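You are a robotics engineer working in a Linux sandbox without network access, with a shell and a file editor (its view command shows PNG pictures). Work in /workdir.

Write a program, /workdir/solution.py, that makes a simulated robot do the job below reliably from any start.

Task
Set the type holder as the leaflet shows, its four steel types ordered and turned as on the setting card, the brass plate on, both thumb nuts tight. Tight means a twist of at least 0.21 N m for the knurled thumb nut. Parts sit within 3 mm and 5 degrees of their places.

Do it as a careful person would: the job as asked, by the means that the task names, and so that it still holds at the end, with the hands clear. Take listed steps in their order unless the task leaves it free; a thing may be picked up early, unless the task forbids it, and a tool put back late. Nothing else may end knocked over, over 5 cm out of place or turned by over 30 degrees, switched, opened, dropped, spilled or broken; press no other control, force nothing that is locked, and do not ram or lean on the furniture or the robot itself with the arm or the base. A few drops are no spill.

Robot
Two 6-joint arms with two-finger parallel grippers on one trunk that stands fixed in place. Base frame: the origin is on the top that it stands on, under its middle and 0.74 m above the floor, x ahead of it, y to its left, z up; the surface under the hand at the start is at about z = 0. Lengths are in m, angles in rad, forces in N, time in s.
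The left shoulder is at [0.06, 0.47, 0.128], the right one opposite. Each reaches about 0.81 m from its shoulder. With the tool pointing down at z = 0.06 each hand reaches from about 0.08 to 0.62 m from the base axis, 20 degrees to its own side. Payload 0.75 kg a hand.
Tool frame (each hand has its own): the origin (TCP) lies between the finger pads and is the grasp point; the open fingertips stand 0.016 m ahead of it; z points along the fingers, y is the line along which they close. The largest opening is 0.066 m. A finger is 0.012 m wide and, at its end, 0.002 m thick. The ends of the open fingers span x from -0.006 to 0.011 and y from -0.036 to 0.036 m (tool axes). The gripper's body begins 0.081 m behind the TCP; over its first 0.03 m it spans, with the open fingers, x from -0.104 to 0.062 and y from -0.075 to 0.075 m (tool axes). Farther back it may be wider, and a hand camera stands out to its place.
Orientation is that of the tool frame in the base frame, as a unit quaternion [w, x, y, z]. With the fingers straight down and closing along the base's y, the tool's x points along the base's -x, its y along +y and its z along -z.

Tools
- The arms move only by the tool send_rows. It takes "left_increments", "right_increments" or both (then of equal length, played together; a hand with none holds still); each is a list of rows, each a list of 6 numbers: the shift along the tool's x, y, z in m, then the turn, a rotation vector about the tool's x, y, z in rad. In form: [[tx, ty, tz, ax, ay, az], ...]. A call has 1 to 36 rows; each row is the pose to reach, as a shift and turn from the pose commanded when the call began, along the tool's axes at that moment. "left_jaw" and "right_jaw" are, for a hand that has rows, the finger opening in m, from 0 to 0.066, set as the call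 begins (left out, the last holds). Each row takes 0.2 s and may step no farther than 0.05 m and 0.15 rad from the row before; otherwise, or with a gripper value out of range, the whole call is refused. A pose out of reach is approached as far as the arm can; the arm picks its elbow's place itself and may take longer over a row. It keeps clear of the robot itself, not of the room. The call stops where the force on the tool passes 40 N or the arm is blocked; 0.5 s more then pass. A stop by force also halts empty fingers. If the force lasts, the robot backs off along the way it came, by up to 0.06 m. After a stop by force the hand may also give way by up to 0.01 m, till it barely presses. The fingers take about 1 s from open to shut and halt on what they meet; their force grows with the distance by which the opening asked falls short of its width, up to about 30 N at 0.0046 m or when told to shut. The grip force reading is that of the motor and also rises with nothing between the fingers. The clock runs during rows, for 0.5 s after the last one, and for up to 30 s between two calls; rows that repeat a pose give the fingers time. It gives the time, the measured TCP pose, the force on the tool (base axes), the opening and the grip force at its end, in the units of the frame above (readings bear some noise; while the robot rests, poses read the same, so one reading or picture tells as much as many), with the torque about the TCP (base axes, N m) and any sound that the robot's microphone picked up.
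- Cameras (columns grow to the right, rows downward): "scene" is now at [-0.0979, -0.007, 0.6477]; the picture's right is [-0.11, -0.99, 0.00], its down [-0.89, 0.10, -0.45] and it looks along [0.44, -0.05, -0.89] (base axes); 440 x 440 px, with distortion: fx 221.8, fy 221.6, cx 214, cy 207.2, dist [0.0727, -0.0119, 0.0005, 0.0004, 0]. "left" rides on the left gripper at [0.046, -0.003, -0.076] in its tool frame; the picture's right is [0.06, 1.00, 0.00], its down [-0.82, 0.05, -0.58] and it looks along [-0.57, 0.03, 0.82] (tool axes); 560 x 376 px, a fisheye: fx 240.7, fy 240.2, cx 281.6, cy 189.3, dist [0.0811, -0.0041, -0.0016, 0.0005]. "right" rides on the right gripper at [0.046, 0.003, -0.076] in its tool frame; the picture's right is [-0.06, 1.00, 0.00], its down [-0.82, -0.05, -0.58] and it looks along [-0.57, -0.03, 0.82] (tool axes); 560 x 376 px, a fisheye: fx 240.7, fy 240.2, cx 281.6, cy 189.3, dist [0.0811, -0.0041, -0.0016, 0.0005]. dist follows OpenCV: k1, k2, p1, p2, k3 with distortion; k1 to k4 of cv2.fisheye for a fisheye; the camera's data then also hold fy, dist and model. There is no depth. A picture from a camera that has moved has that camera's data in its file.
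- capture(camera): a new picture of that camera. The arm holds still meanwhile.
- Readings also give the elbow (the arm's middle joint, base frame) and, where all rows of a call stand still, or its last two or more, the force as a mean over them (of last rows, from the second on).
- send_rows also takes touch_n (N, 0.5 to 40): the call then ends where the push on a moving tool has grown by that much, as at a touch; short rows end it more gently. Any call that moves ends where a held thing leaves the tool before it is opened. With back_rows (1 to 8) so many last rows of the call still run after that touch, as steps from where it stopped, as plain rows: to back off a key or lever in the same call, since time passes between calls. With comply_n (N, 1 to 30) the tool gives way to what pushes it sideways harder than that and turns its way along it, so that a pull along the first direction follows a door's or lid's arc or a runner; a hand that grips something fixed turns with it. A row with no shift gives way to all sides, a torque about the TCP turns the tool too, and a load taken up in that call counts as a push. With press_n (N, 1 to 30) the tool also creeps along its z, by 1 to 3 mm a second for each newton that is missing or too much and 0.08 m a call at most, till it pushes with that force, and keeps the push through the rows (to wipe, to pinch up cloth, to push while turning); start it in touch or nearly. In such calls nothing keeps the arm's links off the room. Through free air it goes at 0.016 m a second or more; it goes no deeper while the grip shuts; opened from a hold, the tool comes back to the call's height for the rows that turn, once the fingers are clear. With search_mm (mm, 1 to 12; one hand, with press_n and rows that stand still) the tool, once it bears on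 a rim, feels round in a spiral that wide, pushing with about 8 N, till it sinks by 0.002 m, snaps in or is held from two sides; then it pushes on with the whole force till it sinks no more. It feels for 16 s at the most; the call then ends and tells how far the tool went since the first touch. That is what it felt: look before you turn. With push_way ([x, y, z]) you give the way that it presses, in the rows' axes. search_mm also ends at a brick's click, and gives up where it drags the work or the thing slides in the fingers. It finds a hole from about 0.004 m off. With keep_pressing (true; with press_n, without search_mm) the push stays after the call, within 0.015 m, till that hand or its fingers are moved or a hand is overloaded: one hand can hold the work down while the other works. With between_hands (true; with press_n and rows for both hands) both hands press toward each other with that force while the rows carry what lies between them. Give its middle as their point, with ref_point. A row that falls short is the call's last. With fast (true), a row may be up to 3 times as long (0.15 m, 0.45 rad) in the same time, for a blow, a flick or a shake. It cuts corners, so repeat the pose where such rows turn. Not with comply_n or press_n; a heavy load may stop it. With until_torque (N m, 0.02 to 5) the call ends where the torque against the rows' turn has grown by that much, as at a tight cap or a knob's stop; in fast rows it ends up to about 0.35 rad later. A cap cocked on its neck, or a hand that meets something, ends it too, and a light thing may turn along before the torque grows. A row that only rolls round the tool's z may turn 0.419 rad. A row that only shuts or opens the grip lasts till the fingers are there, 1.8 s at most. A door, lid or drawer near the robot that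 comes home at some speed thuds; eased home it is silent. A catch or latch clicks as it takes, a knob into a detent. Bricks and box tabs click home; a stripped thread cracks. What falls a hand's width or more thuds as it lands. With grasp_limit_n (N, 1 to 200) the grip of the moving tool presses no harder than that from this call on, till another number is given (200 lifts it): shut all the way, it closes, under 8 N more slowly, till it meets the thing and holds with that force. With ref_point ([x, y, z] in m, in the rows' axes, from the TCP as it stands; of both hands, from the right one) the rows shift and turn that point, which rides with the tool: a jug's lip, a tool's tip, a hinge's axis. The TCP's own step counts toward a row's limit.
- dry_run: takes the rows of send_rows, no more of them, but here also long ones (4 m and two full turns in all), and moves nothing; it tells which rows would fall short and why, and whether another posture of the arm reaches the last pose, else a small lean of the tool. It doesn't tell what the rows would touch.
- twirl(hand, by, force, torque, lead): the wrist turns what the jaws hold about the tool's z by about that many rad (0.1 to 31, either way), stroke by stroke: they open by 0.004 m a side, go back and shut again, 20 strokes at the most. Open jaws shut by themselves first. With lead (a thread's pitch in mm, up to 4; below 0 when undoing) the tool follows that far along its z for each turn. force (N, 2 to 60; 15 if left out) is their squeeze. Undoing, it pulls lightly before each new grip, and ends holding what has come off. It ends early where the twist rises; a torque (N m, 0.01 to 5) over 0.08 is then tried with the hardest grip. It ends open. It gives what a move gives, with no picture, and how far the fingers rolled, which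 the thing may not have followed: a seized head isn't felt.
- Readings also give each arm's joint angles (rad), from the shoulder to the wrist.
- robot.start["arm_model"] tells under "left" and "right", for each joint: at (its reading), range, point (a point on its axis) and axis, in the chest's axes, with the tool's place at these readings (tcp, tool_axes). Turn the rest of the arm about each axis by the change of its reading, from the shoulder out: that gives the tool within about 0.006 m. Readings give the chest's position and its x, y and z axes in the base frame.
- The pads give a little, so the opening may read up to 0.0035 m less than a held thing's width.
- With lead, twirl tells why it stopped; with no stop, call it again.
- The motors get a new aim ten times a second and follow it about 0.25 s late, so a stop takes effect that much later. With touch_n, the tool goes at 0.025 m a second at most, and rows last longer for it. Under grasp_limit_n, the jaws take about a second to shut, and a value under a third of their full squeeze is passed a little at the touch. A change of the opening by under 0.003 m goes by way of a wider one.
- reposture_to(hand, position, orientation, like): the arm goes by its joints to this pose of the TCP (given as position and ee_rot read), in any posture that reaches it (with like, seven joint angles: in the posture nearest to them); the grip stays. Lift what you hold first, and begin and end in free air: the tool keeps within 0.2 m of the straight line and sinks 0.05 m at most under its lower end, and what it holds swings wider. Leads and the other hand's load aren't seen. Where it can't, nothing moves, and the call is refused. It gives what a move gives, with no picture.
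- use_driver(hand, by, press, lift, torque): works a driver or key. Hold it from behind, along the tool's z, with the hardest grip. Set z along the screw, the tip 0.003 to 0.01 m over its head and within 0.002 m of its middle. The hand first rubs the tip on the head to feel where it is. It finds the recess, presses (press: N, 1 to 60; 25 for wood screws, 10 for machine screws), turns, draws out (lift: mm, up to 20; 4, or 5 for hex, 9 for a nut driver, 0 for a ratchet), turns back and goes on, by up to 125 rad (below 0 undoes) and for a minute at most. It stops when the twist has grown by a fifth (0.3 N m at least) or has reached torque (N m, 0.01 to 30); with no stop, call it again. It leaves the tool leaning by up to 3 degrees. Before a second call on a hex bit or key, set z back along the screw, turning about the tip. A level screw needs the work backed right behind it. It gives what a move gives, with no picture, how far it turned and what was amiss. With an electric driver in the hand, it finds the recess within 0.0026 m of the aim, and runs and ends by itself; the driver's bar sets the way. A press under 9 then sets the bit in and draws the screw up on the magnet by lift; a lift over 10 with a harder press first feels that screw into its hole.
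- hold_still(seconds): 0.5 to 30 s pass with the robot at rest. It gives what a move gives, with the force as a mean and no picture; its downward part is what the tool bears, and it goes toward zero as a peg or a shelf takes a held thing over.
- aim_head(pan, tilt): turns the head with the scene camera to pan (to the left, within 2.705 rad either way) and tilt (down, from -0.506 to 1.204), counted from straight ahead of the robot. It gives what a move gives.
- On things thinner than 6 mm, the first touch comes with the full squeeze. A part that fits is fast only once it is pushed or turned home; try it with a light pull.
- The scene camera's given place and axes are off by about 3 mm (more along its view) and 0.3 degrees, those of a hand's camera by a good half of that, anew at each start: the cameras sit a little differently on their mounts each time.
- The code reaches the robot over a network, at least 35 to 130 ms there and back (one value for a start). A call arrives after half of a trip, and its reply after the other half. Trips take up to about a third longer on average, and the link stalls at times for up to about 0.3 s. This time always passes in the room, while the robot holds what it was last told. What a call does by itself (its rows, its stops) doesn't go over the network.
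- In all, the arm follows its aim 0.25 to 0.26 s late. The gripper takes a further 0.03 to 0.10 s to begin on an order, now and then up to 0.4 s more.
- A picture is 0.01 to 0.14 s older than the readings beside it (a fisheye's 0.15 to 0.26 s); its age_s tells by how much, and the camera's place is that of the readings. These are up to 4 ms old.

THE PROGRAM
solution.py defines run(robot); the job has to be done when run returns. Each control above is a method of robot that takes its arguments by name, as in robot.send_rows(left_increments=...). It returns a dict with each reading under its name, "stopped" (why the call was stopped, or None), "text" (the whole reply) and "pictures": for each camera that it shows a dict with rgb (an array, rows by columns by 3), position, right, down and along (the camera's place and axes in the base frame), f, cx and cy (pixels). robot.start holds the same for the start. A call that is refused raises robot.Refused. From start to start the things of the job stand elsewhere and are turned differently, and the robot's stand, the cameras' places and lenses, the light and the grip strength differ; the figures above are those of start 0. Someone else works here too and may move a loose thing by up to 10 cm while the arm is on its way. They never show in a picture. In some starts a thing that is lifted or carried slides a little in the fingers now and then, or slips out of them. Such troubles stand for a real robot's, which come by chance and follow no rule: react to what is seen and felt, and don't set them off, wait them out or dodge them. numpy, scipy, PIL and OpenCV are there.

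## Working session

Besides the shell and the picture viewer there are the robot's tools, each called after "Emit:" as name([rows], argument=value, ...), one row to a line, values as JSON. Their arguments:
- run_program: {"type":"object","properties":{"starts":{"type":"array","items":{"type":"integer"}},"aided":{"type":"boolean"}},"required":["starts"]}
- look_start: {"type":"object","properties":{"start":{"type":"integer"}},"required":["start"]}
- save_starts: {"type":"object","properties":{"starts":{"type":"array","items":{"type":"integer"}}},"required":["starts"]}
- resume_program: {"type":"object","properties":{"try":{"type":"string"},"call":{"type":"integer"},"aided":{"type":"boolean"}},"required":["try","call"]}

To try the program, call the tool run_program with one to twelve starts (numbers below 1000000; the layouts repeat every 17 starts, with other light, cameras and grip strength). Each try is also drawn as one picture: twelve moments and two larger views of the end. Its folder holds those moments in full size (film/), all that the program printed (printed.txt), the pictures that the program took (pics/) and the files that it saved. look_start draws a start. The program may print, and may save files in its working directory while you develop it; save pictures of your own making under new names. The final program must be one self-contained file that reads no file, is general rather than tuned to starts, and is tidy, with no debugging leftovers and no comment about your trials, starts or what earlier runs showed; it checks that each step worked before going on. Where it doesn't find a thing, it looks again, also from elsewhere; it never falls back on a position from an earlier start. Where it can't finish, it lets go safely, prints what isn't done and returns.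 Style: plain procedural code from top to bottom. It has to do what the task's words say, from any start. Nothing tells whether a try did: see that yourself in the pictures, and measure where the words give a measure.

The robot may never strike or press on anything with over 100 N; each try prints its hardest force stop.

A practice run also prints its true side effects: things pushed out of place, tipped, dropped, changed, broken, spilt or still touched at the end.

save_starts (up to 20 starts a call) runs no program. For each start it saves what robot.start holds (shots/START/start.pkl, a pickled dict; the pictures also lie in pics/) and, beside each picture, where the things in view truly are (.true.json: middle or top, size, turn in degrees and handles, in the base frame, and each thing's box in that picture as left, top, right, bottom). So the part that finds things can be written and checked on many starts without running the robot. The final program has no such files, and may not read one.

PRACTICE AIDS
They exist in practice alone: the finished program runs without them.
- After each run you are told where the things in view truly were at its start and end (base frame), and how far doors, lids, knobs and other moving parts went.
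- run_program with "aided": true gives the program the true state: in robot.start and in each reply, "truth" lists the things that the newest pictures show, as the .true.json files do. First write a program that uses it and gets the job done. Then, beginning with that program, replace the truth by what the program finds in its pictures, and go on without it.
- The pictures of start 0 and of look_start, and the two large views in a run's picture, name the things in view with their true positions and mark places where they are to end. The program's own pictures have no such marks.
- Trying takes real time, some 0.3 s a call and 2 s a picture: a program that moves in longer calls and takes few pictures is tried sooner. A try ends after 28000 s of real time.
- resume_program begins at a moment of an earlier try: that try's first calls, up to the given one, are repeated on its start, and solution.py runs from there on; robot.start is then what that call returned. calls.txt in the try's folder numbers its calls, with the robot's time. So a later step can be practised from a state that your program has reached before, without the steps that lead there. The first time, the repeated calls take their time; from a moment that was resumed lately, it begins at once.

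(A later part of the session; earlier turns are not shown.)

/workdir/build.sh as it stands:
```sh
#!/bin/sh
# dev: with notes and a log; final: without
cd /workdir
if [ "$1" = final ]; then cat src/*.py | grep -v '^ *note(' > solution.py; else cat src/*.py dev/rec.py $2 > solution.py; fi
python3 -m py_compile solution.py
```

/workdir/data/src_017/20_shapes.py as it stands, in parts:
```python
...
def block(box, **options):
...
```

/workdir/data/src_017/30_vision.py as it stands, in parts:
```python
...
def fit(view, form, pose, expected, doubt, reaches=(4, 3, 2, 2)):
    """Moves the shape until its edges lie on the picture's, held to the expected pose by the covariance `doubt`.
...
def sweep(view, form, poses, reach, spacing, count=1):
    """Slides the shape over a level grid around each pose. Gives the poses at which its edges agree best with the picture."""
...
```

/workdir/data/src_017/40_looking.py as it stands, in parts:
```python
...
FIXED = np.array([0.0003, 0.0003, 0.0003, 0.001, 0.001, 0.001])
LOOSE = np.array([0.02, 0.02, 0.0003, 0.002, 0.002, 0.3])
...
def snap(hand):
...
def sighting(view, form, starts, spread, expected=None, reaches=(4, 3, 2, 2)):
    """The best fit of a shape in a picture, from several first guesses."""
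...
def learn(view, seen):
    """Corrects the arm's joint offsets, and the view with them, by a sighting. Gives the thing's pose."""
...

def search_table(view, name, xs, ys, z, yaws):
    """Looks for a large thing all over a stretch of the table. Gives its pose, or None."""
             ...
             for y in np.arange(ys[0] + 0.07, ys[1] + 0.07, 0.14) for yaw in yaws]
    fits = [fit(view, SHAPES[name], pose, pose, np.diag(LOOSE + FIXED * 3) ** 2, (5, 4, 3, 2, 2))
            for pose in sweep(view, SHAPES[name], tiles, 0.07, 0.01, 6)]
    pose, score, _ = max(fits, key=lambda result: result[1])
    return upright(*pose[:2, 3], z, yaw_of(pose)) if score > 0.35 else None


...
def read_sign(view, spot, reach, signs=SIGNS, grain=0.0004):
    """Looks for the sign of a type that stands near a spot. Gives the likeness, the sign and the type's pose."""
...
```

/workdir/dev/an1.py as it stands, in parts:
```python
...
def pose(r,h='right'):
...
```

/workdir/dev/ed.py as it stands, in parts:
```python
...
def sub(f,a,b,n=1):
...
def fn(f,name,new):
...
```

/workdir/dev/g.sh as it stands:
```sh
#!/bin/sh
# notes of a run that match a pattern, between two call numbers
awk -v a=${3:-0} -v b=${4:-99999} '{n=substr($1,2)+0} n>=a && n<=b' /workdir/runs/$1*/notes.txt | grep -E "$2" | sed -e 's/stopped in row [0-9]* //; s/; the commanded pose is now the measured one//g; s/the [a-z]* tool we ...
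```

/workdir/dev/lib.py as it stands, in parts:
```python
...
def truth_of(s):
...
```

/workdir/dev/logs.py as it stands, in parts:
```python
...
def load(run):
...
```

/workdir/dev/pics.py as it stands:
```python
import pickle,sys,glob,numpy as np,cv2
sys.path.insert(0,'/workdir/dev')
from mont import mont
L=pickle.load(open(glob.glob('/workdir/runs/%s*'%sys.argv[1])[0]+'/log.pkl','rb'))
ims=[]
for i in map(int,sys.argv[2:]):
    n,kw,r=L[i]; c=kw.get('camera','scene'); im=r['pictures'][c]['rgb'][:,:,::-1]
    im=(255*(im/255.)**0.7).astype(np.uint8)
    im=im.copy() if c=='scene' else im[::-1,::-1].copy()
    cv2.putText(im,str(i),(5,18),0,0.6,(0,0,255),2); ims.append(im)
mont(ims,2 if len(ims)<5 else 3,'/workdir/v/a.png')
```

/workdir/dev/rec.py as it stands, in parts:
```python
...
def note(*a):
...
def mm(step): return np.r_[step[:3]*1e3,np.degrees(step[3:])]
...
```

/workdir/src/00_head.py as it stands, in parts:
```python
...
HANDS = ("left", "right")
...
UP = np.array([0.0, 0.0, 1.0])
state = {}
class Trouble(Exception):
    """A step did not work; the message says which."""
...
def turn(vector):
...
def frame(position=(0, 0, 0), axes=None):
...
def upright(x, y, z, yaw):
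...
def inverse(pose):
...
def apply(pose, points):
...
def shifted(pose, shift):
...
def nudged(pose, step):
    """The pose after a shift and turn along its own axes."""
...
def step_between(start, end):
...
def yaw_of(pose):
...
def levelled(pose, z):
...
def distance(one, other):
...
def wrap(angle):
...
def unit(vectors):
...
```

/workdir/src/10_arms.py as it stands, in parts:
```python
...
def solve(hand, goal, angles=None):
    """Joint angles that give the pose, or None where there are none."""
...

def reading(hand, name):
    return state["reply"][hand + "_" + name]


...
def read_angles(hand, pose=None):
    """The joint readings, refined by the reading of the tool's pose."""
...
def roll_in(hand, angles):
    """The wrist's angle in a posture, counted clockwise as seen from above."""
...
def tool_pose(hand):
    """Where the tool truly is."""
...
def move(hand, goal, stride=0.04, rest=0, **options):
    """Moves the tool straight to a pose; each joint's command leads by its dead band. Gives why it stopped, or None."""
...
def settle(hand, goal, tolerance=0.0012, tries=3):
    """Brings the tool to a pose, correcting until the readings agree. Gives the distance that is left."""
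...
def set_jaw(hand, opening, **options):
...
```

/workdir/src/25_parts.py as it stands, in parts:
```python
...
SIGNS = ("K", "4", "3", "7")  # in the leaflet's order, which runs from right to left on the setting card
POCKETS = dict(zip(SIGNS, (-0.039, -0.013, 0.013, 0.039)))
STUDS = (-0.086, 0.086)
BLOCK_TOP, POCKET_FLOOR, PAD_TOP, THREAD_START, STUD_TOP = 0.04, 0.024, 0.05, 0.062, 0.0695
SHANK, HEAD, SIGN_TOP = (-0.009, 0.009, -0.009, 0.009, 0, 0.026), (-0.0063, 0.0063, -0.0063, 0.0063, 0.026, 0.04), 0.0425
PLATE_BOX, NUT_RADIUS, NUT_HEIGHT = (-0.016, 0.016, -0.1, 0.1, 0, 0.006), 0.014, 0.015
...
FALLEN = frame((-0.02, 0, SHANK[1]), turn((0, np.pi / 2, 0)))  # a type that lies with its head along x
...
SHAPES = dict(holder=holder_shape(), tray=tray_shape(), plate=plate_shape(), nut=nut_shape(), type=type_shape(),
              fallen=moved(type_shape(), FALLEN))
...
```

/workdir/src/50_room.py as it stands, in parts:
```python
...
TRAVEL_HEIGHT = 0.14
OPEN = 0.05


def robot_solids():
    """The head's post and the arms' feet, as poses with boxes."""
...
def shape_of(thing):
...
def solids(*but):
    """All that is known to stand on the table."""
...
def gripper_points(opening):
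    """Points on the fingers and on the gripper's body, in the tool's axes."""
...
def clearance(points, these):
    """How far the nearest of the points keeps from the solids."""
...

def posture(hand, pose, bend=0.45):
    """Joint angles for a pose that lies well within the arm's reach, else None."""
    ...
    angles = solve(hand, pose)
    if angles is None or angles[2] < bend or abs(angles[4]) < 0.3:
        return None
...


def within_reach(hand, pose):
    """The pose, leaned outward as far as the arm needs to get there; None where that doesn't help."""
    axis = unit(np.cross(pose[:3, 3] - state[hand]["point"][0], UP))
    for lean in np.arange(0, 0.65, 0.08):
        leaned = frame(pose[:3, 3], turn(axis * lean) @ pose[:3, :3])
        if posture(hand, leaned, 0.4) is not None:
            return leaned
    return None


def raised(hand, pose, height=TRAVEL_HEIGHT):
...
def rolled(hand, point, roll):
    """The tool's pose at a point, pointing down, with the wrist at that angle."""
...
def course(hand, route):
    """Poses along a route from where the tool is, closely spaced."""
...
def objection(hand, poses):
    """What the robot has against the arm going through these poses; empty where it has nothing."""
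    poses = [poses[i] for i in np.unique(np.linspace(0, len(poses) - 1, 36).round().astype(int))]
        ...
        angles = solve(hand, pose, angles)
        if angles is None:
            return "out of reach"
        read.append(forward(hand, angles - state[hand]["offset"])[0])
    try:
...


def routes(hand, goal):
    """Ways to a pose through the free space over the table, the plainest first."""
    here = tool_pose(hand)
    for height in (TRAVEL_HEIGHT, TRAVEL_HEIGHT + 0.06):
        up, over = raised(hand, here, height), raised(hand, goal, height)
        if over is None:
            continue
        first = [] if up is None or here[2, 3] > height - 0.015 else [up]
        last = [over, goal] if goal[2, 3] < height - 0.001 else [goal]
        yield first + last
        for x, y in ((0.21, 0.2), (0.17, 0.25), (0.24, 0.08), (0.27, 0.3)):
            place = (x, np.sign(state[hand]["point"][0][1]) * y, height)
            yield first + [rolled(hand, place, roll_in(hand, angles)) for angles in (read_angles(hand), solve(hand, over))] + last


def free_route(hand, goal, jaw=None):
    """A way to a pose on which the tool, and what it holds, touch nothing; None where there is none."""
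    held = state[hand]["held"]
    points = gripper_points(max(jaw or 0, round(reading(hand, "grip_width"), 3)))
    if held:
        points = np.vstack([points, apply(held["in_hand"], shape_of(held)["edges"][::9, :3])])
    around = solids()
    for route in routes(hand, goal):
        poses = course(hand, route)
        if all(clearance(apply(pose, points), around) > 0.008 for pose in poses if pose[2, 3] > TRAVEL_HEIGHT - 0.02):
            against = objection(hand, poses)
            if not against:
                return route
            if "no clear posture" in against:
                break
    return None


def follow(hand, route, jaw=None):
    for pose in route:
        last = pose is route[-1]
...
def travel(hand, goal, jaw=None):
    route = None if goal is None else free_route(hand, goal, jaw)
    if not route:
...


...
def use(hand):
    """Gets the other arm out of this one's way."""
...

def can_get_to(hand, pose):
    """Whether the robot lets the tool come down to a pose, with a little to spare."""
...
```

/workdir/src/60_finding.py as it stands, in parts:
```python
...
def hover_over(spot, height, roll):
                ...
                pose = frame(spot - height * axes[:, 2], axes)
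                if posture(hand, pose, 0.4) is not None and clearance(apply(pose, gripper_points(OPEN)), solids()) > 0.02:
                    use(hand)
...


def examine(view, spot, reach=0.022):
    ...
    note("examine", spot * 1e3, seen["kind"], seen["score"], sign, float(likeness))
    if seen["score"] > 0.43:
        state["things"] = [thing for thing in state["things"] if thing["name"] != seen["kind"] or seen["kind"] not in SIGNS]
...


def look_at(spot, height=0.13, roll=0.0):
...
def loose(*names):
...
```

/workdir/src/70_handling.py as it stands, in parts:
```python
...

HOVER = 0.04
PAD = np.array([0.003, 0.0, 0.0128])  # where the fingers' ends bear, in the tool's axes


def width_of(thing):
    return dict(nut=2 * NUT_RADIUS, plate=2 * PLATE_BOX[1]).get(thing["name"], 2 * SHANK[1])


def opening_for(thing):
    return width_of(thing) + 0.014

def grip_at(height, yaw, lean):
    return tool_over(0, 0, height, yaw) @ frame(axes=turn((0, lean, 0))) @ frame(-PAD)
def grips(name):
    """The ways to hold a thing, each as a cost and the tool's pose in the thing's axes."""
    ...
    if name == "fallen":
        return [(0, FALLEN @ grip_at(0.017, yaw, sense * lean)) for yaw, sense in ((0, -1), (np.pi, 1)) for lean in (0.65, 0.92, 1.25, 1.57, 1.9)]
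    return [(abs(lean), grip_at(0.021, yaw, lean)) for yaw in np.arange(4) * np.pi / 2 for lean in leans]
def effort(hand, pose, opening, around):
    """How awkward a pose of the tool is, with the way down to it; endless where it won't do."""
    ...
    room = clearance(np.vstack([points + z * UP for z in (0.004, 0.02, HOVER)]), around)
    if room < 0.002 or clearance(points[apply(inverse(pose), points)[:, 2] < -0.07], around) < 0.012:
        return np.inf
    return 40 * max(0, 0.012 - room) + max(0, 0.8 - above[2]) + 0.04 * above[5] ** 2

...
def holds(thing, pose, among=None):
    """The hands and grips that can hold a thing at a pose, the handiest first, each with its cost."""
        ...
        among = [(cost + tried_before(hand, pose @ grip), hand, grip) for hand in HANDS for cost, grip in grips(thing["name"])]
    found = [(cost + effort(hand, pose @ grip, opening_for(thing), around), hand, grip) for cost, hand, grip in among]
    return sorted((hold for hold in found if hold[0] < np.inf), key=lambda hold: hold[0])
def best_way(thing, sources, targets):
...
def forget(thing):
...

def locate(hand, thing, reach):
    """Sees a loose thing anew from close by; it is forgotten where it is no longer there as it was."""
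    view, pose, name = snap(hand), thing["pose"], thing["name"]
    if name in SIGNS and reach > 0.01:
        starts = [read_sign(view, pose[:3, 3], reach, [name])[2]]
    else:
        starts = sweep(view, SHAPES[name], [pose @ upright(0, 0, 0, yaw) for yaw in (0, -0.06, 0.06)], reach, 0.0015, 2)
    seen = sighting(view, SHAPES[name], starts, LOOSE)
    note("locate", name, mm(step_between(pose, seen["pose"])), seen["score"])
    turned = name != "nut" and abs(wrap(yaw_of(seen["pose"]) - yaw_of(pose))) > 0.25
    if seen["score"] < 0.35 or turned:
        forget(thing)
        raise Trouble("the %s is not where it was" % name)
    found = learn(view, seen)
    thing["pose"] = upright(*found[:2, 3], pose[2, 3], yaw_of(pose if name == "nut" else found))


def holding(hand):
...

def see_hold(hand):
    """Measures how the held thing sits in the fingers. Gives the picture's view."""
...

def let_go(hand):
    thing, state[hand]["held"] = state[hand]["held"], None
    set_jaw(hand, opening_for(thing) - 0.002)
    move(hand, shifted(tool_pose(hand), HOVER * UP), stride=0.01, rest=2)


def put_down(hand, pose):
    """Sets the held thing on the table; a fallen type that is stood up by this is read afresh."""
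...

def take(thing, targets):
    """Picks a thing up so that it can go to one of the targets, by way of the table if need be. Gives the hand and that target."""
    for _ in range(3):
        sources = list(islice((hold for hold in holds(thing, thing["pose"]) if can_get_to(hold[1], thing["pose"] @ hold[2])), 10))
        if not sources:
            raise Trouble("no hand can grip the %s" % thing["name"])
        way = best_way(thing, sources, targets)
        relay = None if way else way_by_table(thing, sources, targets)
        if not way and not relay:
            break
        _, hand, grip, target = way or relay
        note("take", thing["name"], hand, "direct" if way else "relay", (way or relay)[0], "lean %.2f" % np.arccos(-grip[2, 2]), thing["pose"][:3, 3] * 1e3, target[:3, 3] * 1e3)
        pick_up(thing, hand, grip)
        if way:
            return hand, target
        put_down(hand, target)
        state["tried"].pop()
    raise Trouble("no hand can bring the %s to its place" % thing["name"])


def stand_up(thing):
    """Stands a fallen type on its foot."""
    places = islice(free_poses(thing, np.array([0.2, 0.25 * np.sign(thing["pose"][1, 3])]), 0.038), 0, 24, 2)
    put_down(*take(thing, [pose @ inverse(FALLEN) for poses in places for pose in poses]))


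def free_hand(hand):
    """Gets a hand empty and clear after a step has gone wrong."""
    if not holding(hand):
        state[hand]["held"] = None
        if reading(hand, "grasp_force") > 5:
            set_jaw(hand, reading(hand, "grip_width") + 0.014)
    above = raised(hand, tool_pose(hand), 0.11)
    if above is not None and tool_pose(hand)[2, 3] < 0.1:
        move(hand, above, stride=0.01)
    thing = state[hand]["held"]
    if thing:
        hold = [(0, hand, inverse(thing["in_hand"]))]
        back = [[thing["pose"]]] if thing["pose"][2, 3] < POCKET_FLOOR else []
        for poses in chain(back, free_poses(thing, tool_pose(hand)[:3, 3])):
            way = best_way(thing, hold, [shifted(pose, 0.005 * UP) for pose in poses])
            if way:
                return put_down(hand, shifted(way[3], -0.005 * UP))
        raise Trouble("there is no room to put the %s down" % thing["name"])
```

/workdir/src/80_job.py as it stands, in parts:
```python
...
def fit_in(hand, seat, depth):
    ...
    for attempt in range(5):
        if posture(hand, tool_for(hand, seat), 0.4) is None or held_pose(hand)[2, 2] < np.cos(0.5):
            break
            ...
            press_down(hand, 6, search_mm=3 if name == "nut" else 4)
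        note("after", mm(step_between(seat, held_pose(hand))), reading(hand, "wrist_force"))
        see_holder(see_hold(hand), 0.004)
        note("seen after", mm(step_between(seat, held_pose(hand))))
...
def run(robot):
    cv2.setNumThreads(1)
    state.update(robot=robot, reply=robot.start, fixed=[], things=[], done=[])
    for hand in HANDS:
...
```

```bash
cd /workdir; dev/g.sh 018_start39 'examine|search|take nut' ; dev/g.sh 018_start38 'take|shut|TROUBLE|examine|in hand' 100 135;  python3 dev/calls.py 018_start38 110 120 | cut -c1-200; cat runs/018_start*/notes.txt | grep examine | awk '{print $(NF-3), $(NF-2)}' | sort | awk '{a[$1]=a[$1]" "$2} END{for(k in a) print k,a[k]}' | cut -c1-700
```

```text
#21 examine [195.4 -106.3 0. ] 4 0.72 4 0.92
#25 examine [232. -85.9 0. ] 3 0.63 3 0.94
#29 examine [228.6 -23.7 0. ] K 0.67 K 0.93
#35 examine [222.9 91.7 0. ] 7 0.64 7 0.93
#41 examine [67. -201.4 0. ] nut 0.46 3 0.71
#45 examine [-56.9 -270.9 0. ] nut 0.81 3 0.66
#177 press 6 {'search_mm': 4} (right hand): SANK ['went: [0.0, 0.0001, -0.0142]'] [-0.2, 0.5, 1.0]
#285 search ('plate',) 0
#333 take nut right direct 0.00 lean 0.00 [72.1 -223.6 0. ] [101.1 -111.4 62. ]
#350 take nut right direct 0.02 lean 0.00 [-64.5 -264. 0. ] [101.1 -111.4 62. ]
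#466 search ('nut',) 0
#475 examine [63.9 -221. 0. ] fallen 0.43 3 0.71
#479 examine [63.9 -221. 0. ] fallen 0.31 3 0.67
#483 examine [164.1 -362.8 0. ] nut 0.50 3 0.66
#516 take nut right direct 0.00 lean 0.00 [161.6 -364.5 0. ] [101.2 60.6 62. ]
#550 press 6 {'search_mm': 3} None ['went: [0.0001, -0.0004, -0.0007]'] [-0.7, 9.5, 11.0]
#105 take 4 left direct 0.34 lean 0.00 [412. 432. 0.] [301.7 61. 24. ]
#117 shut 4 left [0.7 0.3 -0.2 0.1 0.1 0.1] 17.20 30.30
#118 TROUBLE the 4 has slipped out of the fingers
#128 examine [416.6 438.9 0. ] 4 0.75 4 0.89
110 capture {'camera': 'left'}
111 l 2 t146 [409, 427, 66] q [0.1, 0.12, 2.0, 0.05, 1.03, 1.12] el  F [5, -1, 0] w32.3  
112 l 3 t147 [407, 428, 33] q [0.1, 0.18, 2.04, 0.05, 0.94, 1.12] el  F [0, 0, 2] w32.3  
113 l 2 t148 [412, 427, 34] q [0.1, 0.19, 2.02, 0.05, 0.94, 1.11] el  F [-4, 0, 0] w32.3  
114 l 2 t149 [413, 427, 34] q [0.1, 0.19, 2.02, 0.05, 0.94, 1.11] el  F [-2, 0, 0] w32.3  
115 capture {'camera': 'left'}
116 l 2 t151 [409, 428, 35] q [0.1, 0.18, 2.04, 0.05, 0.94, 1.11] el  F [6, -2, -2] w32.3  
117 l 2 t152 [409, 428, 35] q [0.1, 0.18, 2.04, 0.05, 0.94, 1.11] el  F [4, 0, 0] w17.2  
118 l 8 t155 [409, 429, 76] q [0.1, 0.1, 1.98, 0.04, 1.06, 1.11] el  F [-2, 0, 0] w0.0 in row 8 (left hand): the held thing left the tool; the commanded p 
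119 l 2 t156 [409, 429, 76] q [0.1, 0.1, 1.98, 0.04, 1.06, 1.11] el  F [-2, 0, 0] w14.0  
120 l 5 t158 [406, 429, 104] q [0.1, 0.06, 1.92, 0.04, 1.18, 1.11] el  F [0, 0, -3] w14.0  
fallen  0.17 0.31 0.32 0.43 0.50 0.55 0.62 0.65 0.69
nut  0.43 0.46 0.47 0.48 0.49 0.50 0.53 0.53 0.53 0.56 0.57 0.64 0.65 0.66 0.67 0.70 0.70 0.71 0.75 0.75 0.78 0.81
K  0.55 0.57 0.58 0.59 0.59 0.60 0.60 0.60 0.61 0.61 0.62 0.62 0.67 0.68 0.68 0.73 0.76 0.76 0.82
3  0.51 0.60 0.63 0.65 0.65 0.66 0.67 0.69 0.69 0.69 0.69 0.69 0.70 0.71 0.72 0.73 0.73 0.74 0.77
4  0.56 0.56 0.57 0.60 0.62 0.67 0.67 0.68 0.68 0.68 0.69 0.69 0.69 0.70 0.70 0.70 0.72 0.72 0.75 0.75
7  0.61 0.61 0.64 0.64 0.65 0.66 0.67 0.68 0.69 0.69 0.70 0.70 0.72 0.72 0.72 0.73 0.73 0.74 0.75
```

```bash
cd /workdir; cp -r src data/src_018; cat runs/018_start*/notes.txt | grep "locate" | awk '{print $3, $NF}' | sort | awk '{a[$1]=a[$1]" "$2} END{for(k in a) print k,a[k]}' | cut -c1-330; cat dev/ed.py; cat > /tmp/e.py <<'E'
exec(open('/workdir/dev/ed.py').read())
sub('10_arms.py','''def reading(hand, name):''','''def elbow_at(hand, angles):
    arm = state[hand]
    point = arm["point"][2]
    for i in (1, 0):
        point = arm["point"][i] + turn(arm["axis"][i] * (angles[i] - arm["at"][i])) @ (point - arm["point"][i])
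    return point


def reading(hand, name):''')
sub('50_room.py','OPEN = 0.05\n','OPEN = 0.05\nELBOW_ROOM = 0.62  # farther to the side the elbow would stand out over the table\'s edge\n')
sub('50_room.py','if angles is None or angles[2] < bend or abs(angles[4]) < 0.3:','if angles is None or angles[2] < bend or angles[4] < 0.3 or abs(elbow_at(hand, angles)[1]) > ELBOW_ROOM:')
fn('50_room.py','within_reach','''def within_reach(hand, pose):
    """The pose, leaned outward or inward as far as the arm needs to get there; None where that doesn't help."""
    axis = unit(np.cross(pose[:3, 3] - state[hand]["point"][0], UP))
    for lean in sorted(np.arange(-8, 9) * 0.08, key=abs):
        leaned = frame(pose[:3, 3], turn(axis * lean) @ pose[:3, :3])
        if posture(hand, leaned, 0.4) is not None:
            return leaned
    return None
''')
sub('50_room.py','''    """What the robot has against the arm going through these poses; empty where it has nothing."""''','''    """What speaks against the arm going through these poses; empty where nothing does."""''')
sub('50_room.py','''        if angles is None:
            return "out of reach"
''','''        if angles is None or angles[4] < 0.15 or abs(elbow_at(hand, angles)[1]) > ELBOW_ROOM + 0.015:
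            return "out of reach"
''')
fn('50_room.py','routes','''def routes(hand, goal):
    """Ways to a pose through the free space over the table, the plainest first."""
    here = tool_pose(hand)
    for height in (TRAVEL_HEIGHT, TRAVEL_HEIGHT + 0.06):
        first = [] if here[2, 3] > height - 0.015 else [raised(hand, here, height)]
        last = [raised(hand, goal, height), goal] if goal[2, 3] < height - 0.001 else [goal]
        if any(pose is None for pose in first + last):
            continue
        yield first + last
        for x, y in ((0.21, 0.2), (0.17, 0.25), (0.24, 0.08), (0.27, 0.3), (0.06, 0.24)):
            place = (x, np.sign(state[hand]["point"][0][1]) * y, height)
            yield first + [rolled(hand, place, roll_in(hand, angles)) for angles in (read_angles(hand), solve(hand, last[0]))] + last
''')
fn('50_room.py','free_route','''def free_route(hand, goal, jaw=None):
    """A way to a pose on which the tool, and what it holds, touch nothing; None where there is none."""
    if goal is None or posture(hand, goal, 0.35) is None:
        return None
    held = state[hand]["held"]
    points = gripper_points(max(jaw or 0, round(reading(hand, "grip_width"), 3)))
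    if held:
        points = np.vstack([points, apply(held["in_hand"], shape_of(held)["edges"][::9, :3])])
    around = solids()
    least = np.clip(clearance(apply(shifted(tool_pose(hand), UP * max(0, TRAVEL_HEIGHT - tool_pose(hand)[2, 3])), points), around) - 0.002, 0, 0.008)
    for route in routes(hand, goal):
        poses = course(hand, route)
        if all(clearance(apply(pose, points), around) > least for pose in poses if pose[2, 3] > TRAVEL_HEIGHT - 0.02):
            against = objection(hand, poses)
            if not against:
                return route
            if "no clear posture" in against:
                break
    return None
''')
sub('50_room.py','route = None if goal is None else free_route(hand, goal, jaw)','route = free_route(hand, goal, jaw)')
fn('50_room.py','can_get_to','''def can_get_to(hand, pose, spare=0.006):
    """Whether the robot lets the tool come down to a pose, with a little to spare."""
    use(hand)
    return free_route(hand, shifted(pose, -spare * UP)) is not None
''')
E
python3 /tmp/e.py; ./build.sh dev
```

```text
fallen  0.11 0.17 0.56 0.62 0.64 0.64 0.67 0.67 0.70 0.70 0.76
nut  0.15 0.38 0.52 0.53 0.54 0.54 0.55 0.55 0.57 0.58 0.59 0.61 0.61 0.61 0.61 0.61 0.61 0.62 0.63 0.63 0.64 0.64 0.64 0.66 0.66 0.67 0.67 0.67 0.68 0.70 0.71 0.73 0.74 0.74 0.77
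plate  0.11 0.62 0.67 0.68 0.68 0.70 0.71 0.71 0.72 0.73 0.76 0.79 0.79 0.79 0.80 0.81 0.81
K  0.60 0.63 0.65 0.66 0.67 0.68 0.68 0.68 0.68 0.73 0.73 0.74 0.74 0.75 0.75 0.75 0.78 0.78 0.78 0.80
3  0.58 0.59 0.60 0.62 0.65 0.66 0.68 0.68 0.69 0.69 0.69 0.69 0.70 0.72 0.72 0.73
4  0.61 0.62 0.65 0.66 0.66 0.66 0.66 0.67 0.68 0.68 0.70 0.70 0.72 0.72 0.72 0.72 0.73 0.73 0.74 0.75 0.75 0.75 0.77 0.77
7  0.36 0.53 0.58 0.66 0.68 0.68 0.70 0.71 0.73 0.73 0.74 0.74 0.75 0.78 0.78
import re
def sub(f,a,b,n=1):
    s=open('/workdir/src/'+f).read(); assert s.count(a)>=1,(f,a); open('/workdir/src/'+f,'w').write(s.replace(a,b) if n==0 else s.replace(a,b,n))
def fn(f,name,new):
    s=open('/workdir/src/'+f).read()
    m=re.search(r'^def %s\([^\n]*\n(?:(?:[ \t][^\n]*)?\n)*'%name,s,re.M); assert m,name
    open('/workdir/src/'+f,'w').write(s[:m.start()]+(new.strip('\n')+'\n\n\n' if new else '')+s[m.end():])
```

```bash
cd /workdir; cat > /tmp/e.py <<'E'
exec(open('/workdir/dev/ed.py').read())
fn('50_room.py','posture','''def posture(hand, pose, spare=0.1):
    """Joint angles for a pose that lies within the arm's reach, with so much to spare; else None."""
    arm = state[hand]
    if np.linalg.norm(pose[:3, 3] - 0.205 * pose[:3, 2] - arm["point"][1]) > 0.62:
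        return None
    angles = solve(hand, pose)
    if angles is None or angles[2] < 0.35 + spare or not at_ease(hand, angles, spare):
        return None
    inside = np.abs(angles - arm["offset"] - arm["range"].mean(1)) < np.ptp(arm["range"], axis=1) / 2 - 0.02 - spare / 2
    return angles if inside.all() else None
''')
sub('50_room.py','def posture(','''def at_ease(hand, angles, spare):
    """Whether the wrist stays bent its usual way and the elbow stays over the table."""
    return angles[4] > 0.2 + spare and abs(elbow_at(hand, angles)[1]) < 0.63 - spare / 10


def posture(''')
sub('50_room.py','ELBOW_ROOM = 0.62  # farther to the side the elbow would stand out over the table\'s edge\n','')
sub('50_room.py','angles[4] < 0.15 or abs(elbow_at(hand, angles)[1]) > ELBOW_ROOM + 0.015:','not at_ease(hand, angles, -0.06):')
sub('50_room.py','posture(hand, leaned, 0.4)','posture(hand, leaned, 0.05)')
sub('50_room.py','posture(hand, goal, 0.35)','posture(hand, goal, 0)')
sub('60_finding.py','posture(hand, pose, 0.4)','posture(hand, pose, 0.05)')
sub('80_job.py','posture(hand, tool_for(hand, seat), 0.4)','posture(hand, tool_for(hand, seat), 0)')

# grips by the head
fn('70_handling.py','width_of','''def width_of(thing, grip):
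    if thing["name"] == "fallen" and apply(inverse(FALLEN) @ grip, PAD)[2] > HEAD[4] + 0.004:
        return 2 * HEAD[1]
    return dict(nut=2 * NUT_RADIUS, plate=2 * PLATE_BOX[1]).get(thing["name"], 2 * SHANK[1])
''')
fn('70_handling.py','opening_for','')
sub('70_handling.py','HOVER = 0.04\n','HOVER = 0.04\nPLAY = 0.014  # how much wider than a thing the fingers open\n')
sub('70_handling.py','''        return [(0, FALLEN @ grip_at(0.017, yaw, sense * lean)) for yaw, sense in ((0, -1), (np.pi, 1)) for lean in (0.65, 0.92, 1.25, 1.57, 1.9)]''',
'''        return [(cost, FALLEN @ grip_at(height, yaw, sense * lean)) for yaw, sense in ((0, -1), (np.pi, 1))
                for cost, height in ((0, 0.017), (0.3, 0.035)) for lean in (0.65, 0.92, 1.25, 1.57, 1.9)]''')
sub('70_handling.py','''    return 40 * max(0, 0.012 - room) + max(0, 0.8 - above[2]) + 0.04 * above[5] ** 2''',
'''    return 40 * max(0, 0.012 - room) + max(0, 0.8 - above[2], above[2] - 2.4) + max(0, 0.7 - above[4]) + 0.04 * above[5] ** 2''')
sub('70_handling.py','effort(hand, pose @ grip, opening_for(thing), around)','effort(hand, pose @ grip, width_of(thing, grip) + PLAY, around)')

fn('70_handling.py','locate','''def locate(hand, thing, reach):
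    """Sees a loose thing anew from close by; it is forgotten where it is no longer there as it was."""
    view, pose, name = snap(hand), thing["pose"], thing["name"]
    if name in SIGNS and reach > 0.01:
        starts = [read_sign(view, pose[:3, 3], reach, [name])[2]]
    else:
        starts = sweep(view, SHAPES[name], [pose @ upright(0, 0, 0, yaw) for yaw in (0, -0.06, 0.06)], reach, 0.0015, 2)
    seen = sighting(view, SHAPES[name], along_holes(starts) if name == "plate" else starts, LOOSE)
    note("locate", name, mm(step_between(pose, seen["pose"])), seen["score"])
    turned = name != "nut" and abs(wrap(yaw_of(seen["pose"]) - yaw_of(pose))) > 0.25
    if seen["score"] < 0.35 or turned:
        forget(thing)
        state["missed"].append(pose)
        raise Trouble("the %s is not where it was" % name)
    found = learn(view, seen)
    thing["pose"] = upright(*found[:2, 3], pose[2, 3], yaw_of(pose if name == "nut" else found))
''')
sub('40_looking.py','def search_table(','''def along_holes(poses):
    """These poses, each also with those at which a row of holes looks nearly the same."""
    return [pose @ frame((0, y, 0)) for pose in poses for y in (0, -PITCH, PITCH)]


def search_table(''')
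sub('40_looking.py','''    fits = [fit(view, SHAPES[name], pose, pose, np.diag(LOOSE + FIXED * 3) ** 2, (5, 4, 3, 2, 2))
            for pose in sweep(view, SHAPES[name], tiles, 0.07, 0.01, 6)]
''','''    starts = sweep(view, SHAPES[name], tiles, 0.07, 0.01, 6)
    fits = [fit(view, SHAPES[name], pose, pose, np.diag(LOOSE + FIXED * 3) ** 2, (5, 4, 3, 2, 2))
            for pose in (along_holes(starts) if name == "plate" else starts)]
''')
sub('25_parts.py','POCKETS = dict(zip(SIGNS, (-0.039, -0.013, 0.013, 0.039)))','PITCH = 0.026\nPOCKETS = dict(zip(SIGNS, (np.arange(4) - 1.5) * PITCH))')
sub('60_finding.py','''    if seen["score"] > 0.43:''','''    if seen["score"] > (0.52 if any(distance(pose, seen["pose"]) < 0.012 for pose in state["missed"]) and seen["kind"] not in SIGNS else 0.42):''')
sub('80_job.py','fixed=[], things=[], done=[])','fixed=[], things=[], done=[], missed=[])')

fn('70_handling.py','see_hold','''def see_hold(hand, floor=-1.0):
    """Measures how the held thing sits in the fingers, by what shows of it above a floor. Gives the picture's view."""
    thing = state[hand]["held"]
    if not holding(hand):
        raise Trouble("the %s has slipped out of the fingers" % thing["name"])
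    view, before, form = snap(hand), thing["in_hand"], shape_of(thing)
    own = dict(view, camera=state[hand]["mount"])
    form = dict(form, edges=form["edges"][apply(held_pose(hand), form["edges"][:, :3])[:, 2] > floor])
    axes, lever = before[:3, :3].T, before[:3, 3] - PAD
    slack = np.block([[axes, axes @ np.cross(np.eye(3), lever).T], [np.zeros((3, 3)), axes]]) * (0.003, 0.0005, 0.003, 0.012, 0.08, 0.012)
    nearby = [(0, 0, 0), (1, 0, 0), (-1, 0, 0), (0, 1.5, 0), (0, 0, 1.5), (0, 0, -1.5)]
    farther = [(x, z, tilt) for x in (-2, 0, 2) for z in (-1.5, 1.5, 3) for tilt in (-5, -2.5, 0, 2.5, 5)]
    needed = 0.3
    for steps, caution in ((nearby, 0.01), (farther, 0.003)):
        fits = [fit(own, form, nudged(before, slack @ (x, 0, z, 0, tilt, 0)), before, slack @ slack.T, (6, 4, 3, 2, 2)) for x, z, tilt in steps]
        pose, score, _ = max(fits, key=lambda result: result[1] - caution * np.sum(np.linalg.solve(slack, step_between(before, result[0])) ** 2))
        note("in hand", mm(step_between(before, pose)), score, "width", reading(hand, "grip_width") * 1e3)
        if score > needed:
            thing["in_hand"], needed = pose, score + 0.15
        if score > 0.47:
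            break
    return view
''')
sub('80_job.py','''        note("after", mm(step_between(seat, held_pose(hand))), reading(hand, "wrist_force"))
        see_holder(see_hold(hand), 0.004)''','''        note("after", mm(step_between(seat, held_pose(hand))), reading(hand, "wrist_force"))
        see_holder(see_hold(hand, BLOCK_TOP + 0.002), 0.004)''')

fn('70_handling.py','pick_up','''def lift(hand):
    """Lifts what has just been gripped; a thing that lies close by an arm's foot is first drawn away from it."""
    points = apply(held_pose(hand), shape_of(state[hand]["held"])["edges"][:, :3])
    for arm in HANDS:
        away = (points - state[arm]["point"][0]) * (1, 1, 0)
        missing = 0.11 - np.linalg.norm(away, axis=1).min()
        if missing > 0:
            move(hand, shifted(tool_pose(hand), missing * unit(away.mean(0)) + 0.005 * UP), stride=0.008)
    move(hand, shifted(tool_pose(hand), HOVER * UP), stride=0.01, rest=2)


def pick_up(thing, hand, grip):
    state["tried"].append((hand, thing["pose"] @ grip))
    use(hand)
    travel(hand, shifted(thing["pose"] @ grip, HOVER * UP), jaw=width_of(thing, grip) + PLAY)
    locate(hand, thing, 0.02)
    settle(hand, shifted(thing["pose"] @ grip, 0.75 * HOVER * UP), 0.002, 1)
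    settle(hand, thing["pose"] @ grip, 0.002, 2)
    move(hand, tool_pose(hand), rest=1)
    locate(hand, thing, 0.004)
    if settle(hand, thing["pose"] @ grip, 0.0015, 2) > 0.003 and settle(hand, thing["pose"] @ grip, 0.003, 3) > 0.005:
        raise Trouble("the fingers do not get around the %s" % thing["name"])
    slid = step_between(thing["pose"] @ grip, tool_pose(hand))
    thing.update(grip=grip, in_hand=inverse(nudged(grip, slid * (1, 0, 1, 0, 1, 0))))
    forget(thing)
    width = set_jaw(hand, 0.0)
    note("shut", thing["name"], hand, mm(slid), width * 1e3, reading(hand, "grasp_force"))
    if not -0.004 < width - width_of(thing, grip) < 0.003:
        raise Trouble("the fingers did not close on the %s" % thing["name"])
    state[hand]["held"] = thing
    lift(hand)
    see_hold(hand)
''')
fn('70_handling.py','let_go','''def let_go(hand):
    thing, state[hand]["held"] = state[hand]["held"], None
    set_jaw(hand, width_of(thing, thing["grip"]) + PLAY - 0.002)
    move(hand, shifted(tool_pose(hand), HOVER * UP), stride=0.01, rest=2)
''')
fn('70_handling.py','put_down','''def grip_for(hand, pose):
    """The grip to go by in setting the held thing down: as it now sits in the fingers, else as it was taken."""
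    thing = state[hand]["held"]
    now = inverse(thing["in_hand"])
    return now if holds(thing, shifted(pose, 0.003 * UP), [(0, hand, now)]) else thing["grip"]


def put_down(hand, pose):
    """Sets the held thing on the table; a fallen type that is stood up by this is read afresh."""
    thing = state[hand]["held"]
    travel(hand, shifted(pose @ grip_for(hand, pose), HOVER * UP))
    see_hold(hand)
    grip = grip_for(hand, pose)
    move(hand, shifted(pose @ grip, 0.008 * UP), stride=0.012)
    press_down(hand, 2, 8)
    note("put down", mm(step_between(pose, held_pose(hand))))
    rests = tool_pose(hand) @ inverse(grip)
    let_go(hand)
    if pose[2, 2] > 0.5:
        state["things"].append(dict(name=thing["name"], pose=levelled(rests, pose[2, 3])))
    else:
        look_at(apply(rests, FALLEN[:3, 3]) * (1, 1, 0))
''')
fn('70_handling.py','take','''def take(thing, targets):
    """Picks a thing up so that it can go to one of the targets, by way of the table if need be. Gives the hand and that target."""
    for _ in range(3):
        handy = holds(thing, thing["pose"])
        for spare in (0.006, 0.0):
            sources = list(islice((hold for hold in handy if can_get_to(hold[1], thing["pose"] @ hold[2], spare)), 10))
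            if sources:
                break
        else:
            raise Trouble("no hand can grip the %s" % thing["name"])
        way = best_way(thing, sources, targets)
        relay = None if way else way_by_table(thing, sources, targets)
        if not way and not relay:
            break
        _, hand, grip, target = way or relay
        note("take", thing["name"], hand, "direct" if way else "relay", (way or relay)[0], "lean %.2f" % np.arccos(-grip[2, 2]), thing["pose"][:3, 3] * 1e3, target[:3, 3] * 1e3, width_of(thing, grip) * 1e3)
        pick_up(thing, hand, grip)
        if way:
            return hand, target
        put_down(hand, target)
        thing = state["things"][-1]
        state["tried"].pop()
    raise Trouble("no hand can bring the %s to its place" % thing["name"])
''')
fn('70_handling.py','free_hand','''def free_hand(hand):
    """Gets a hand empty and clear after a step has gone wrong."""
    if not holding(hand):
        state[hand]["held"] = None
        if reading(hand, "grasp_force") > 5:
            set_jaw(hand, reading(hand, "grip_width") + PLAY)
    above = raised(hand, tool_pose(hand), 0.11)
    if above is not None and tool_pose(hand)[2, 3] < 0.1:
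        move(hand, above, stride=0.01)
    thing = state[hand]["held"]
    if thing:
        back = [[thing["pose"]]] if thing["pose"][2, 3] < POCKET_FLOOR else []
        for poses in chain(back, free_poses(thing, tool_pose(hand)[:3, 3])):
            way = best_way(thing, [(0, hand, thing["grip"])], [shifted(pose, 0.004 * UP) for pose in poses])
            if way:
                return put_down(hand, shifted(way[3], -0.004 * UP))
        raise Trouble("there is no room to put the %s down" % thing["name"])
''')
E
python3 /tmp/e.py; grep -n "opening_for\|width_of" src/*.py | cut -c1-150; ./build.sh dev
```

```text
src/70_handling.py:8:def width_of(thing, grip):
src/70_handling.py:56:    found = [(cost + effort(hand, pose @ grip, width_of(thing, grip) + PLAY, around), hand, grip) for cost, hand, grip in among]
src/70_handling.py:159:    travel(hand, shifted(thing["pose"] @ grip, HOVER * UP), jaw=width_of(thing, grip) + PLAY)
src/70_handling.py:172:    if not -0.004 < width - width_of(thing, grip) < 0.003:
src/70_handling.py:197:    set_jaw(hand, width_of(thing, thing["grip"]) + PLAY - 0.002)
src/70_handling.py:240:        note("take", thing["name"], hand, "direct" if way else "relay", (way or relay)[0], "lean %.2f" % np.arccos(-grip[2, 2])
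```

```bash
cd /workdir; cat > /tmp/e.py <<'E'
exec(open('/workdir/dev/ed.py').read())
sub('70_handling.py','''        thing = state["things"][-1]
''','')
sub('70_handling.py','''    let_go(hand)
    if pose[2, 2] > 0.5:
        state["things"].append(dict(name=thing["name"], pose=levelled(rests, pose[2, 3])))
''','''    let_go(hand)
    if pose[2, 2] > 0.5:
        thing["pose"] = levelled(rests, pose[2, 3])
        state["things"].append(thing)
''')
sub('70_handling.py','''        back = [[thing["pose"]]] if thing["pose"][2, 3] < POCKET_FLOOR else []
''','''        roomy = clearance(apply(thing["pose"], shape_of(thing)["edges"][:, :3]), robot_solids()) > 0.01
        back = [[thing["pose"]]] if roomy and thing["pose"][2, 3] < POCKET_FLOOR else []
''')
E
python3 /tmp/e.py; ./build.sh dev; cat > /tmp/t.py <<'E'
exec(open('/workdir/dev/lib.py').read())
import pickle
state.update(pickle.load(open('/workdir/data/state42.pkl','rb'))); state['tried']=[]
t=loose('fallen')[0]
for c,h,g in holds(t,t['pose']): print(round(c,2),h,width_of(t,g),round(np.arccos(-g[2,2]),2),np.round(solve(h,t['pose']@g),2))
E
python3 /tmp/t.py
```

```text
0.65 left 0.018 0.0 [ 1.01 -0.44  2.75  0.    0.83  0.7 ]
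```

```bash
cd /workdir; cat > /tmp/t.py <<'E'
exec(open('/workdir/dev/lib.py').read())
import pickle
state.update(pickle.load(open('/workdir/data/state42.pkl','rb'))); state['tried']=[]
t=loose('fallen')[0]
print(t['pose'][:3,3],state['tray'][:3,3],state['card'][:3,3],[(x['name'],x['pose'][:3,3]) for x in state['things']])
around=solids(t)
for cost,g in grips('fallen'):
    p=t['pose']@g
    pts=apply(p,gripper_points(width_of(t,g)+PLAY))
    a=solve('left',p)
    P=np.vstack([pts+z*UP for z in (0.004,0.02,HOVER)])
    rooms=[clearance(P,[s]) for s in around]; k=int(np.argmin(rooms)); body=clearance(pts[apply(inverse(p),pts)[:,2]<-0.07],around)
    print(cost,round(np.arccos(-g[2,2]),2),'minz %.1f room %.1f (%s) body %.1f'%(pts[:,2].min()*1e3,rooms[k]*1e3,around[k][0][:2,3],body*1e3),np.round(a,2),effort('left',p,width_of(t,g)+PLAY,around))
print(truth_of(8)['types'][3])
E
python3 /tmp/t.py; python3 dev/pics.py 017_start8 161 165 170
```

```text
[ 0.1386  0.3455 -0.    ] [0.1035 0.2717 0.    ] [0.2967 0.2681 0.    ] [('plate', array([ 0.0685, -0.2411,  0.014 ])), ('fallen', array([ 0.1386,  0.3455, -0.    ])), ('nut', array([0.1837, 0.1495, 0.    ])), ('nut', array([ 0.2457, -0.1599,  0.    ]))]
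0 0.92 minz -20.6 room -1.9 ([0.1035 0.2717]) body 2.7 [0.63 0.31 2.32 0.26 1.42 0.16] inf
0 0.65 minz 2.2 room -0.0 ([0.1035 0.2717]) body 27.6 [0.68 0.09 2.44 0.24 1.24 0.23] inf
0 0.32 minz 3.3 room 1.8 ([0.1035 0.2717]) body 47.0 [ 0.79 -0.18  2.6   0.17  1.02  0.37] inf
0 0.0 minz 5.0 room 2.9 ([0.1035 0.2717]) body 21.3 [ 1.01 -0.44  2.75  0.    0.83  0.7 ] 0.6522337143510647
0 0.33 minz 3.3 room -1.8 ([0.0599 0.4701]) body -3.0 [ 1.45 -0.6   2.89 -0.44  0.76  1.45] inf
0.3 0.92 minz -20.6 room -11.0 ([0.2967 0.2681]) body -8.4 [0.61 0.34 2.25 0.25 1.45 0.16] inf
0.3 0.65 minz 2.2 room 0.7 ([0.1035 0.2717]) body 12.0 [0.66 0.13 2.38 0.22 1.26 0.22] inf
0.3 0.32 minz 3.3 room 1.6 ([0.1035 0.2717]) body 47.7 [ 0.75 -0.13  2.54  0.16  1.03  0.34] inf
0.3 0.0 minz 5.0 room 1.6 ([0.1035 0.2717]) body 27.6 [ 0.93 -0.38  2.71  0.    0.81  0.63] inf
0.3 0.33 minz 3.3 room 1.0 ([0.0599 0.4701]) body -1.7 [ 1.3  -0.55  2.87 -0.44  0.69  1.32] inf
0 0.92 minz 1.8 room -3.0 ([0.1035 0.2717]) body 39.0 [ 0.64  0.28  2.33  0.26  1.43 -2.98] inf
0 0.65 minz 2.2 room -0.7 ([0.1035 0.2717]) body 62.2 [ 0.69  0.06  2.45  0.24  1.25 -2.91] inf
0 0.32 minz 3.3 room -0.4 ([0.1035 0.2717]) body 41.7 [ 0.81 -0.21  2.61  0.18  1.03 -2.76] inf
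0 0.0 minz 5.0 room 1.8 ([0.1035 0.2717]) body 20.8 [ 1.03 -0.46  2.77  0.    0.83 -2.41] inf
0 0.33 minz 3.3 room -14.3 ([0.0599 0.4701]) body -14.3 [ 1.5  -0.61  2.9  -0.45  0.77 -1.64] inf
0.3 0.92 minz 1.8 room 1.0 ([0.1035 0.2717]) body 23.4 [ 0.62  0.32  2.26  0.25  1.46 -2.98] inf
0.3 0.65 minz 2.2 room 1.6 ([0.1035 0.2717]) body 51.2 [ 0.66  0.11  2.39  0.22  1.27 -2.92] inf
0.3 0.32 minz 3.3 room 1.8 ([0.1035 0.2717]) body 49.6 [ 0.77 -0.16  2.56  0.16  1.03 -2.79] inf
0.3 0.0 minz 5.0 room 1.8 ([0.1035 0.2717]) body 20.9 [ 0.96 -0.4   2.73  0.    0.81 -2.49] inf
0.3 0.33 minz 3.3 room -9.1 ([0.0599 0.4701]) body -10.7 [ 1.35 -0.56  2.88 -0.45  0.7  -1.78] inf
[[ 0.9613  0.2756  0.      0.138 ]
 [-0.2756  0.9613  0.      0.346 ]
 [ 0.      0.      1.      0.    ]
 [ 0.      0.      0.      1.    ]]
```

View /workdir/v/a.png

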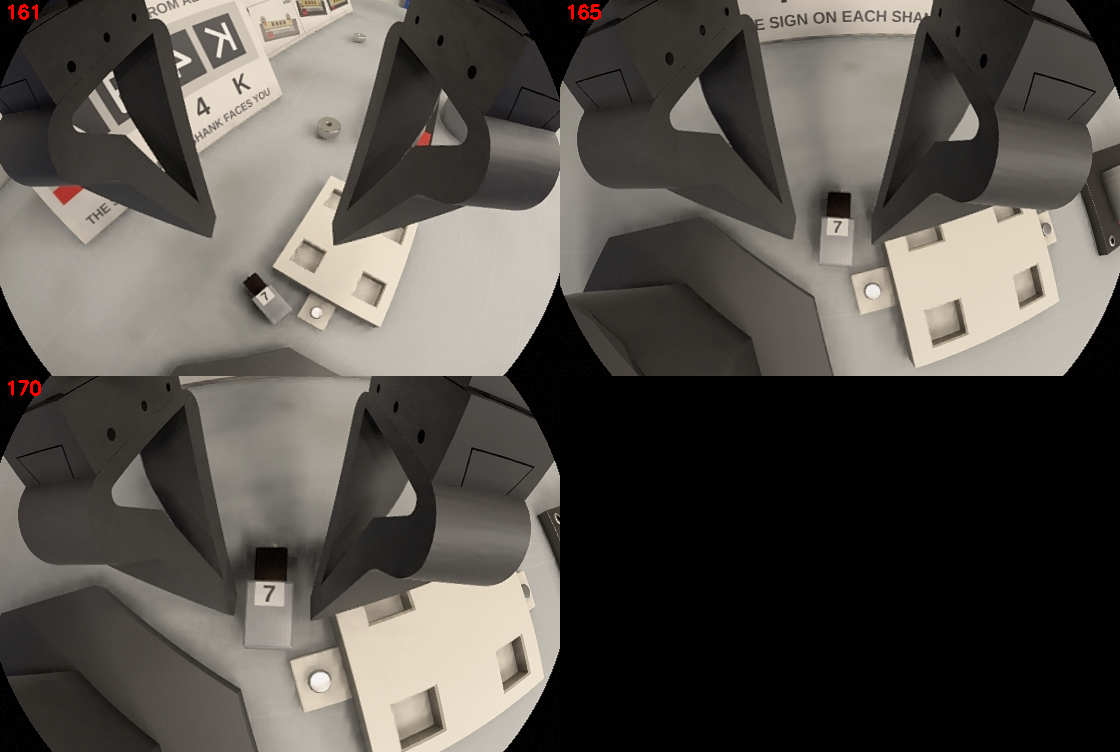

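```bash
cd /workdir; cat > /tmp/e.py <<'E'
exec(open('/workdir/dev/ed.py').read())
sub('70_handling.py','PLAY = 0.014  # how much wider than a thing the fingers open\n','PLAY, LEAST_PLAY = 0.014, 0.008  # how much wider than a thing the fingers open\n')
sub('70_handling.py','def grip_at(','''def opening_for(thing, grip, tool):
    """How wide the fingers open around a thing: less where they are short of room."""
    width = width_of(thing, grip)
    room = clearance(apply(tool, gripper_points(width + PLAY)), solids(thing))
    return width + np.clip(PLAY + 2 * (room - 0.005), LEAST_PLAY, PLAY)


def grip_at(''')
sub('70_handling.py','width_of(thing, grip) + PLAY, around)','width_of(thing, grip) + LEAST_PLAY, around)')
sub('70_handling.py','if room < 0.002 or','if room < 0.003 or')
sub('70_handling.py','40 * max(0, 0.012 - room)','40 * max(0, 0.015 - room)')
sub('70_handling.py','jaw=width_of(thing, grip) + PLAY)','jaw=opening_for(thing, grip, thing["pose"] @ grip))')
sub('70_handling.py','set_jaw(hand, width_of(thing, thing["grip"]) + PLAY - 0.002)','set_jaw(hand, opening_for(thing, thing["grip"], tool_pose(hand)) - 0.001)')
E
python3 /tmp/e.py; ./build.sh dev; cat > /tmp/t.py <<'E'
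exec(open('/workdir/dev/lib.py').read())
import pickle
state.update(pickle.load(open('/workdir/data/state42.pkl','rb'))); state['tried']=[]
t=loose('fallen')[0]
for c,h,g in holds(t,t['pose']): print(round(c,2),h,width_of(t,g),round(np.arccos(-g[2,2]),2),np.round(solve(h,t['pose']@g),2),opening_for(t,g,t['pose']@g))
E
python3 /tmp/t.py
```

```text
0.59 left 0.018 0.32 [ 0.79 -0.18  2.6   0.17  1.02  0.37] 0.026
0.67 left 0.018 0.0 [ 1.01 -0.44  2.75  0.    0.83  0.7 ] 0.02615705374630447
0.87 left 0.0126 0.32 [ 0.75 -0.13  2.54  0.16  1.03  0.34] 0.0206
0.98 left 0.018 0.0 [ 1.03 -0.46  2.77  0.    0.83 -2.41] 0.026
1.0 left 0.0126 0.0 [ 0.93 -0.38  2.71  0.    0.81  0.63] 0.0206
1.11 left 0.0126 0.65 [ 0.66  0.11  2.39  0.22  1.27 -2.92] 0.0206
1.15 left 0.0126 0.32 [ 0.77 -0.16  2.56  0.16  1.03 -2.79] 0.0206
1.23 left 0.0126 0.0 [ 0.96 -0.4   2.73  0.    0.81 -2.49] 0.0206
```

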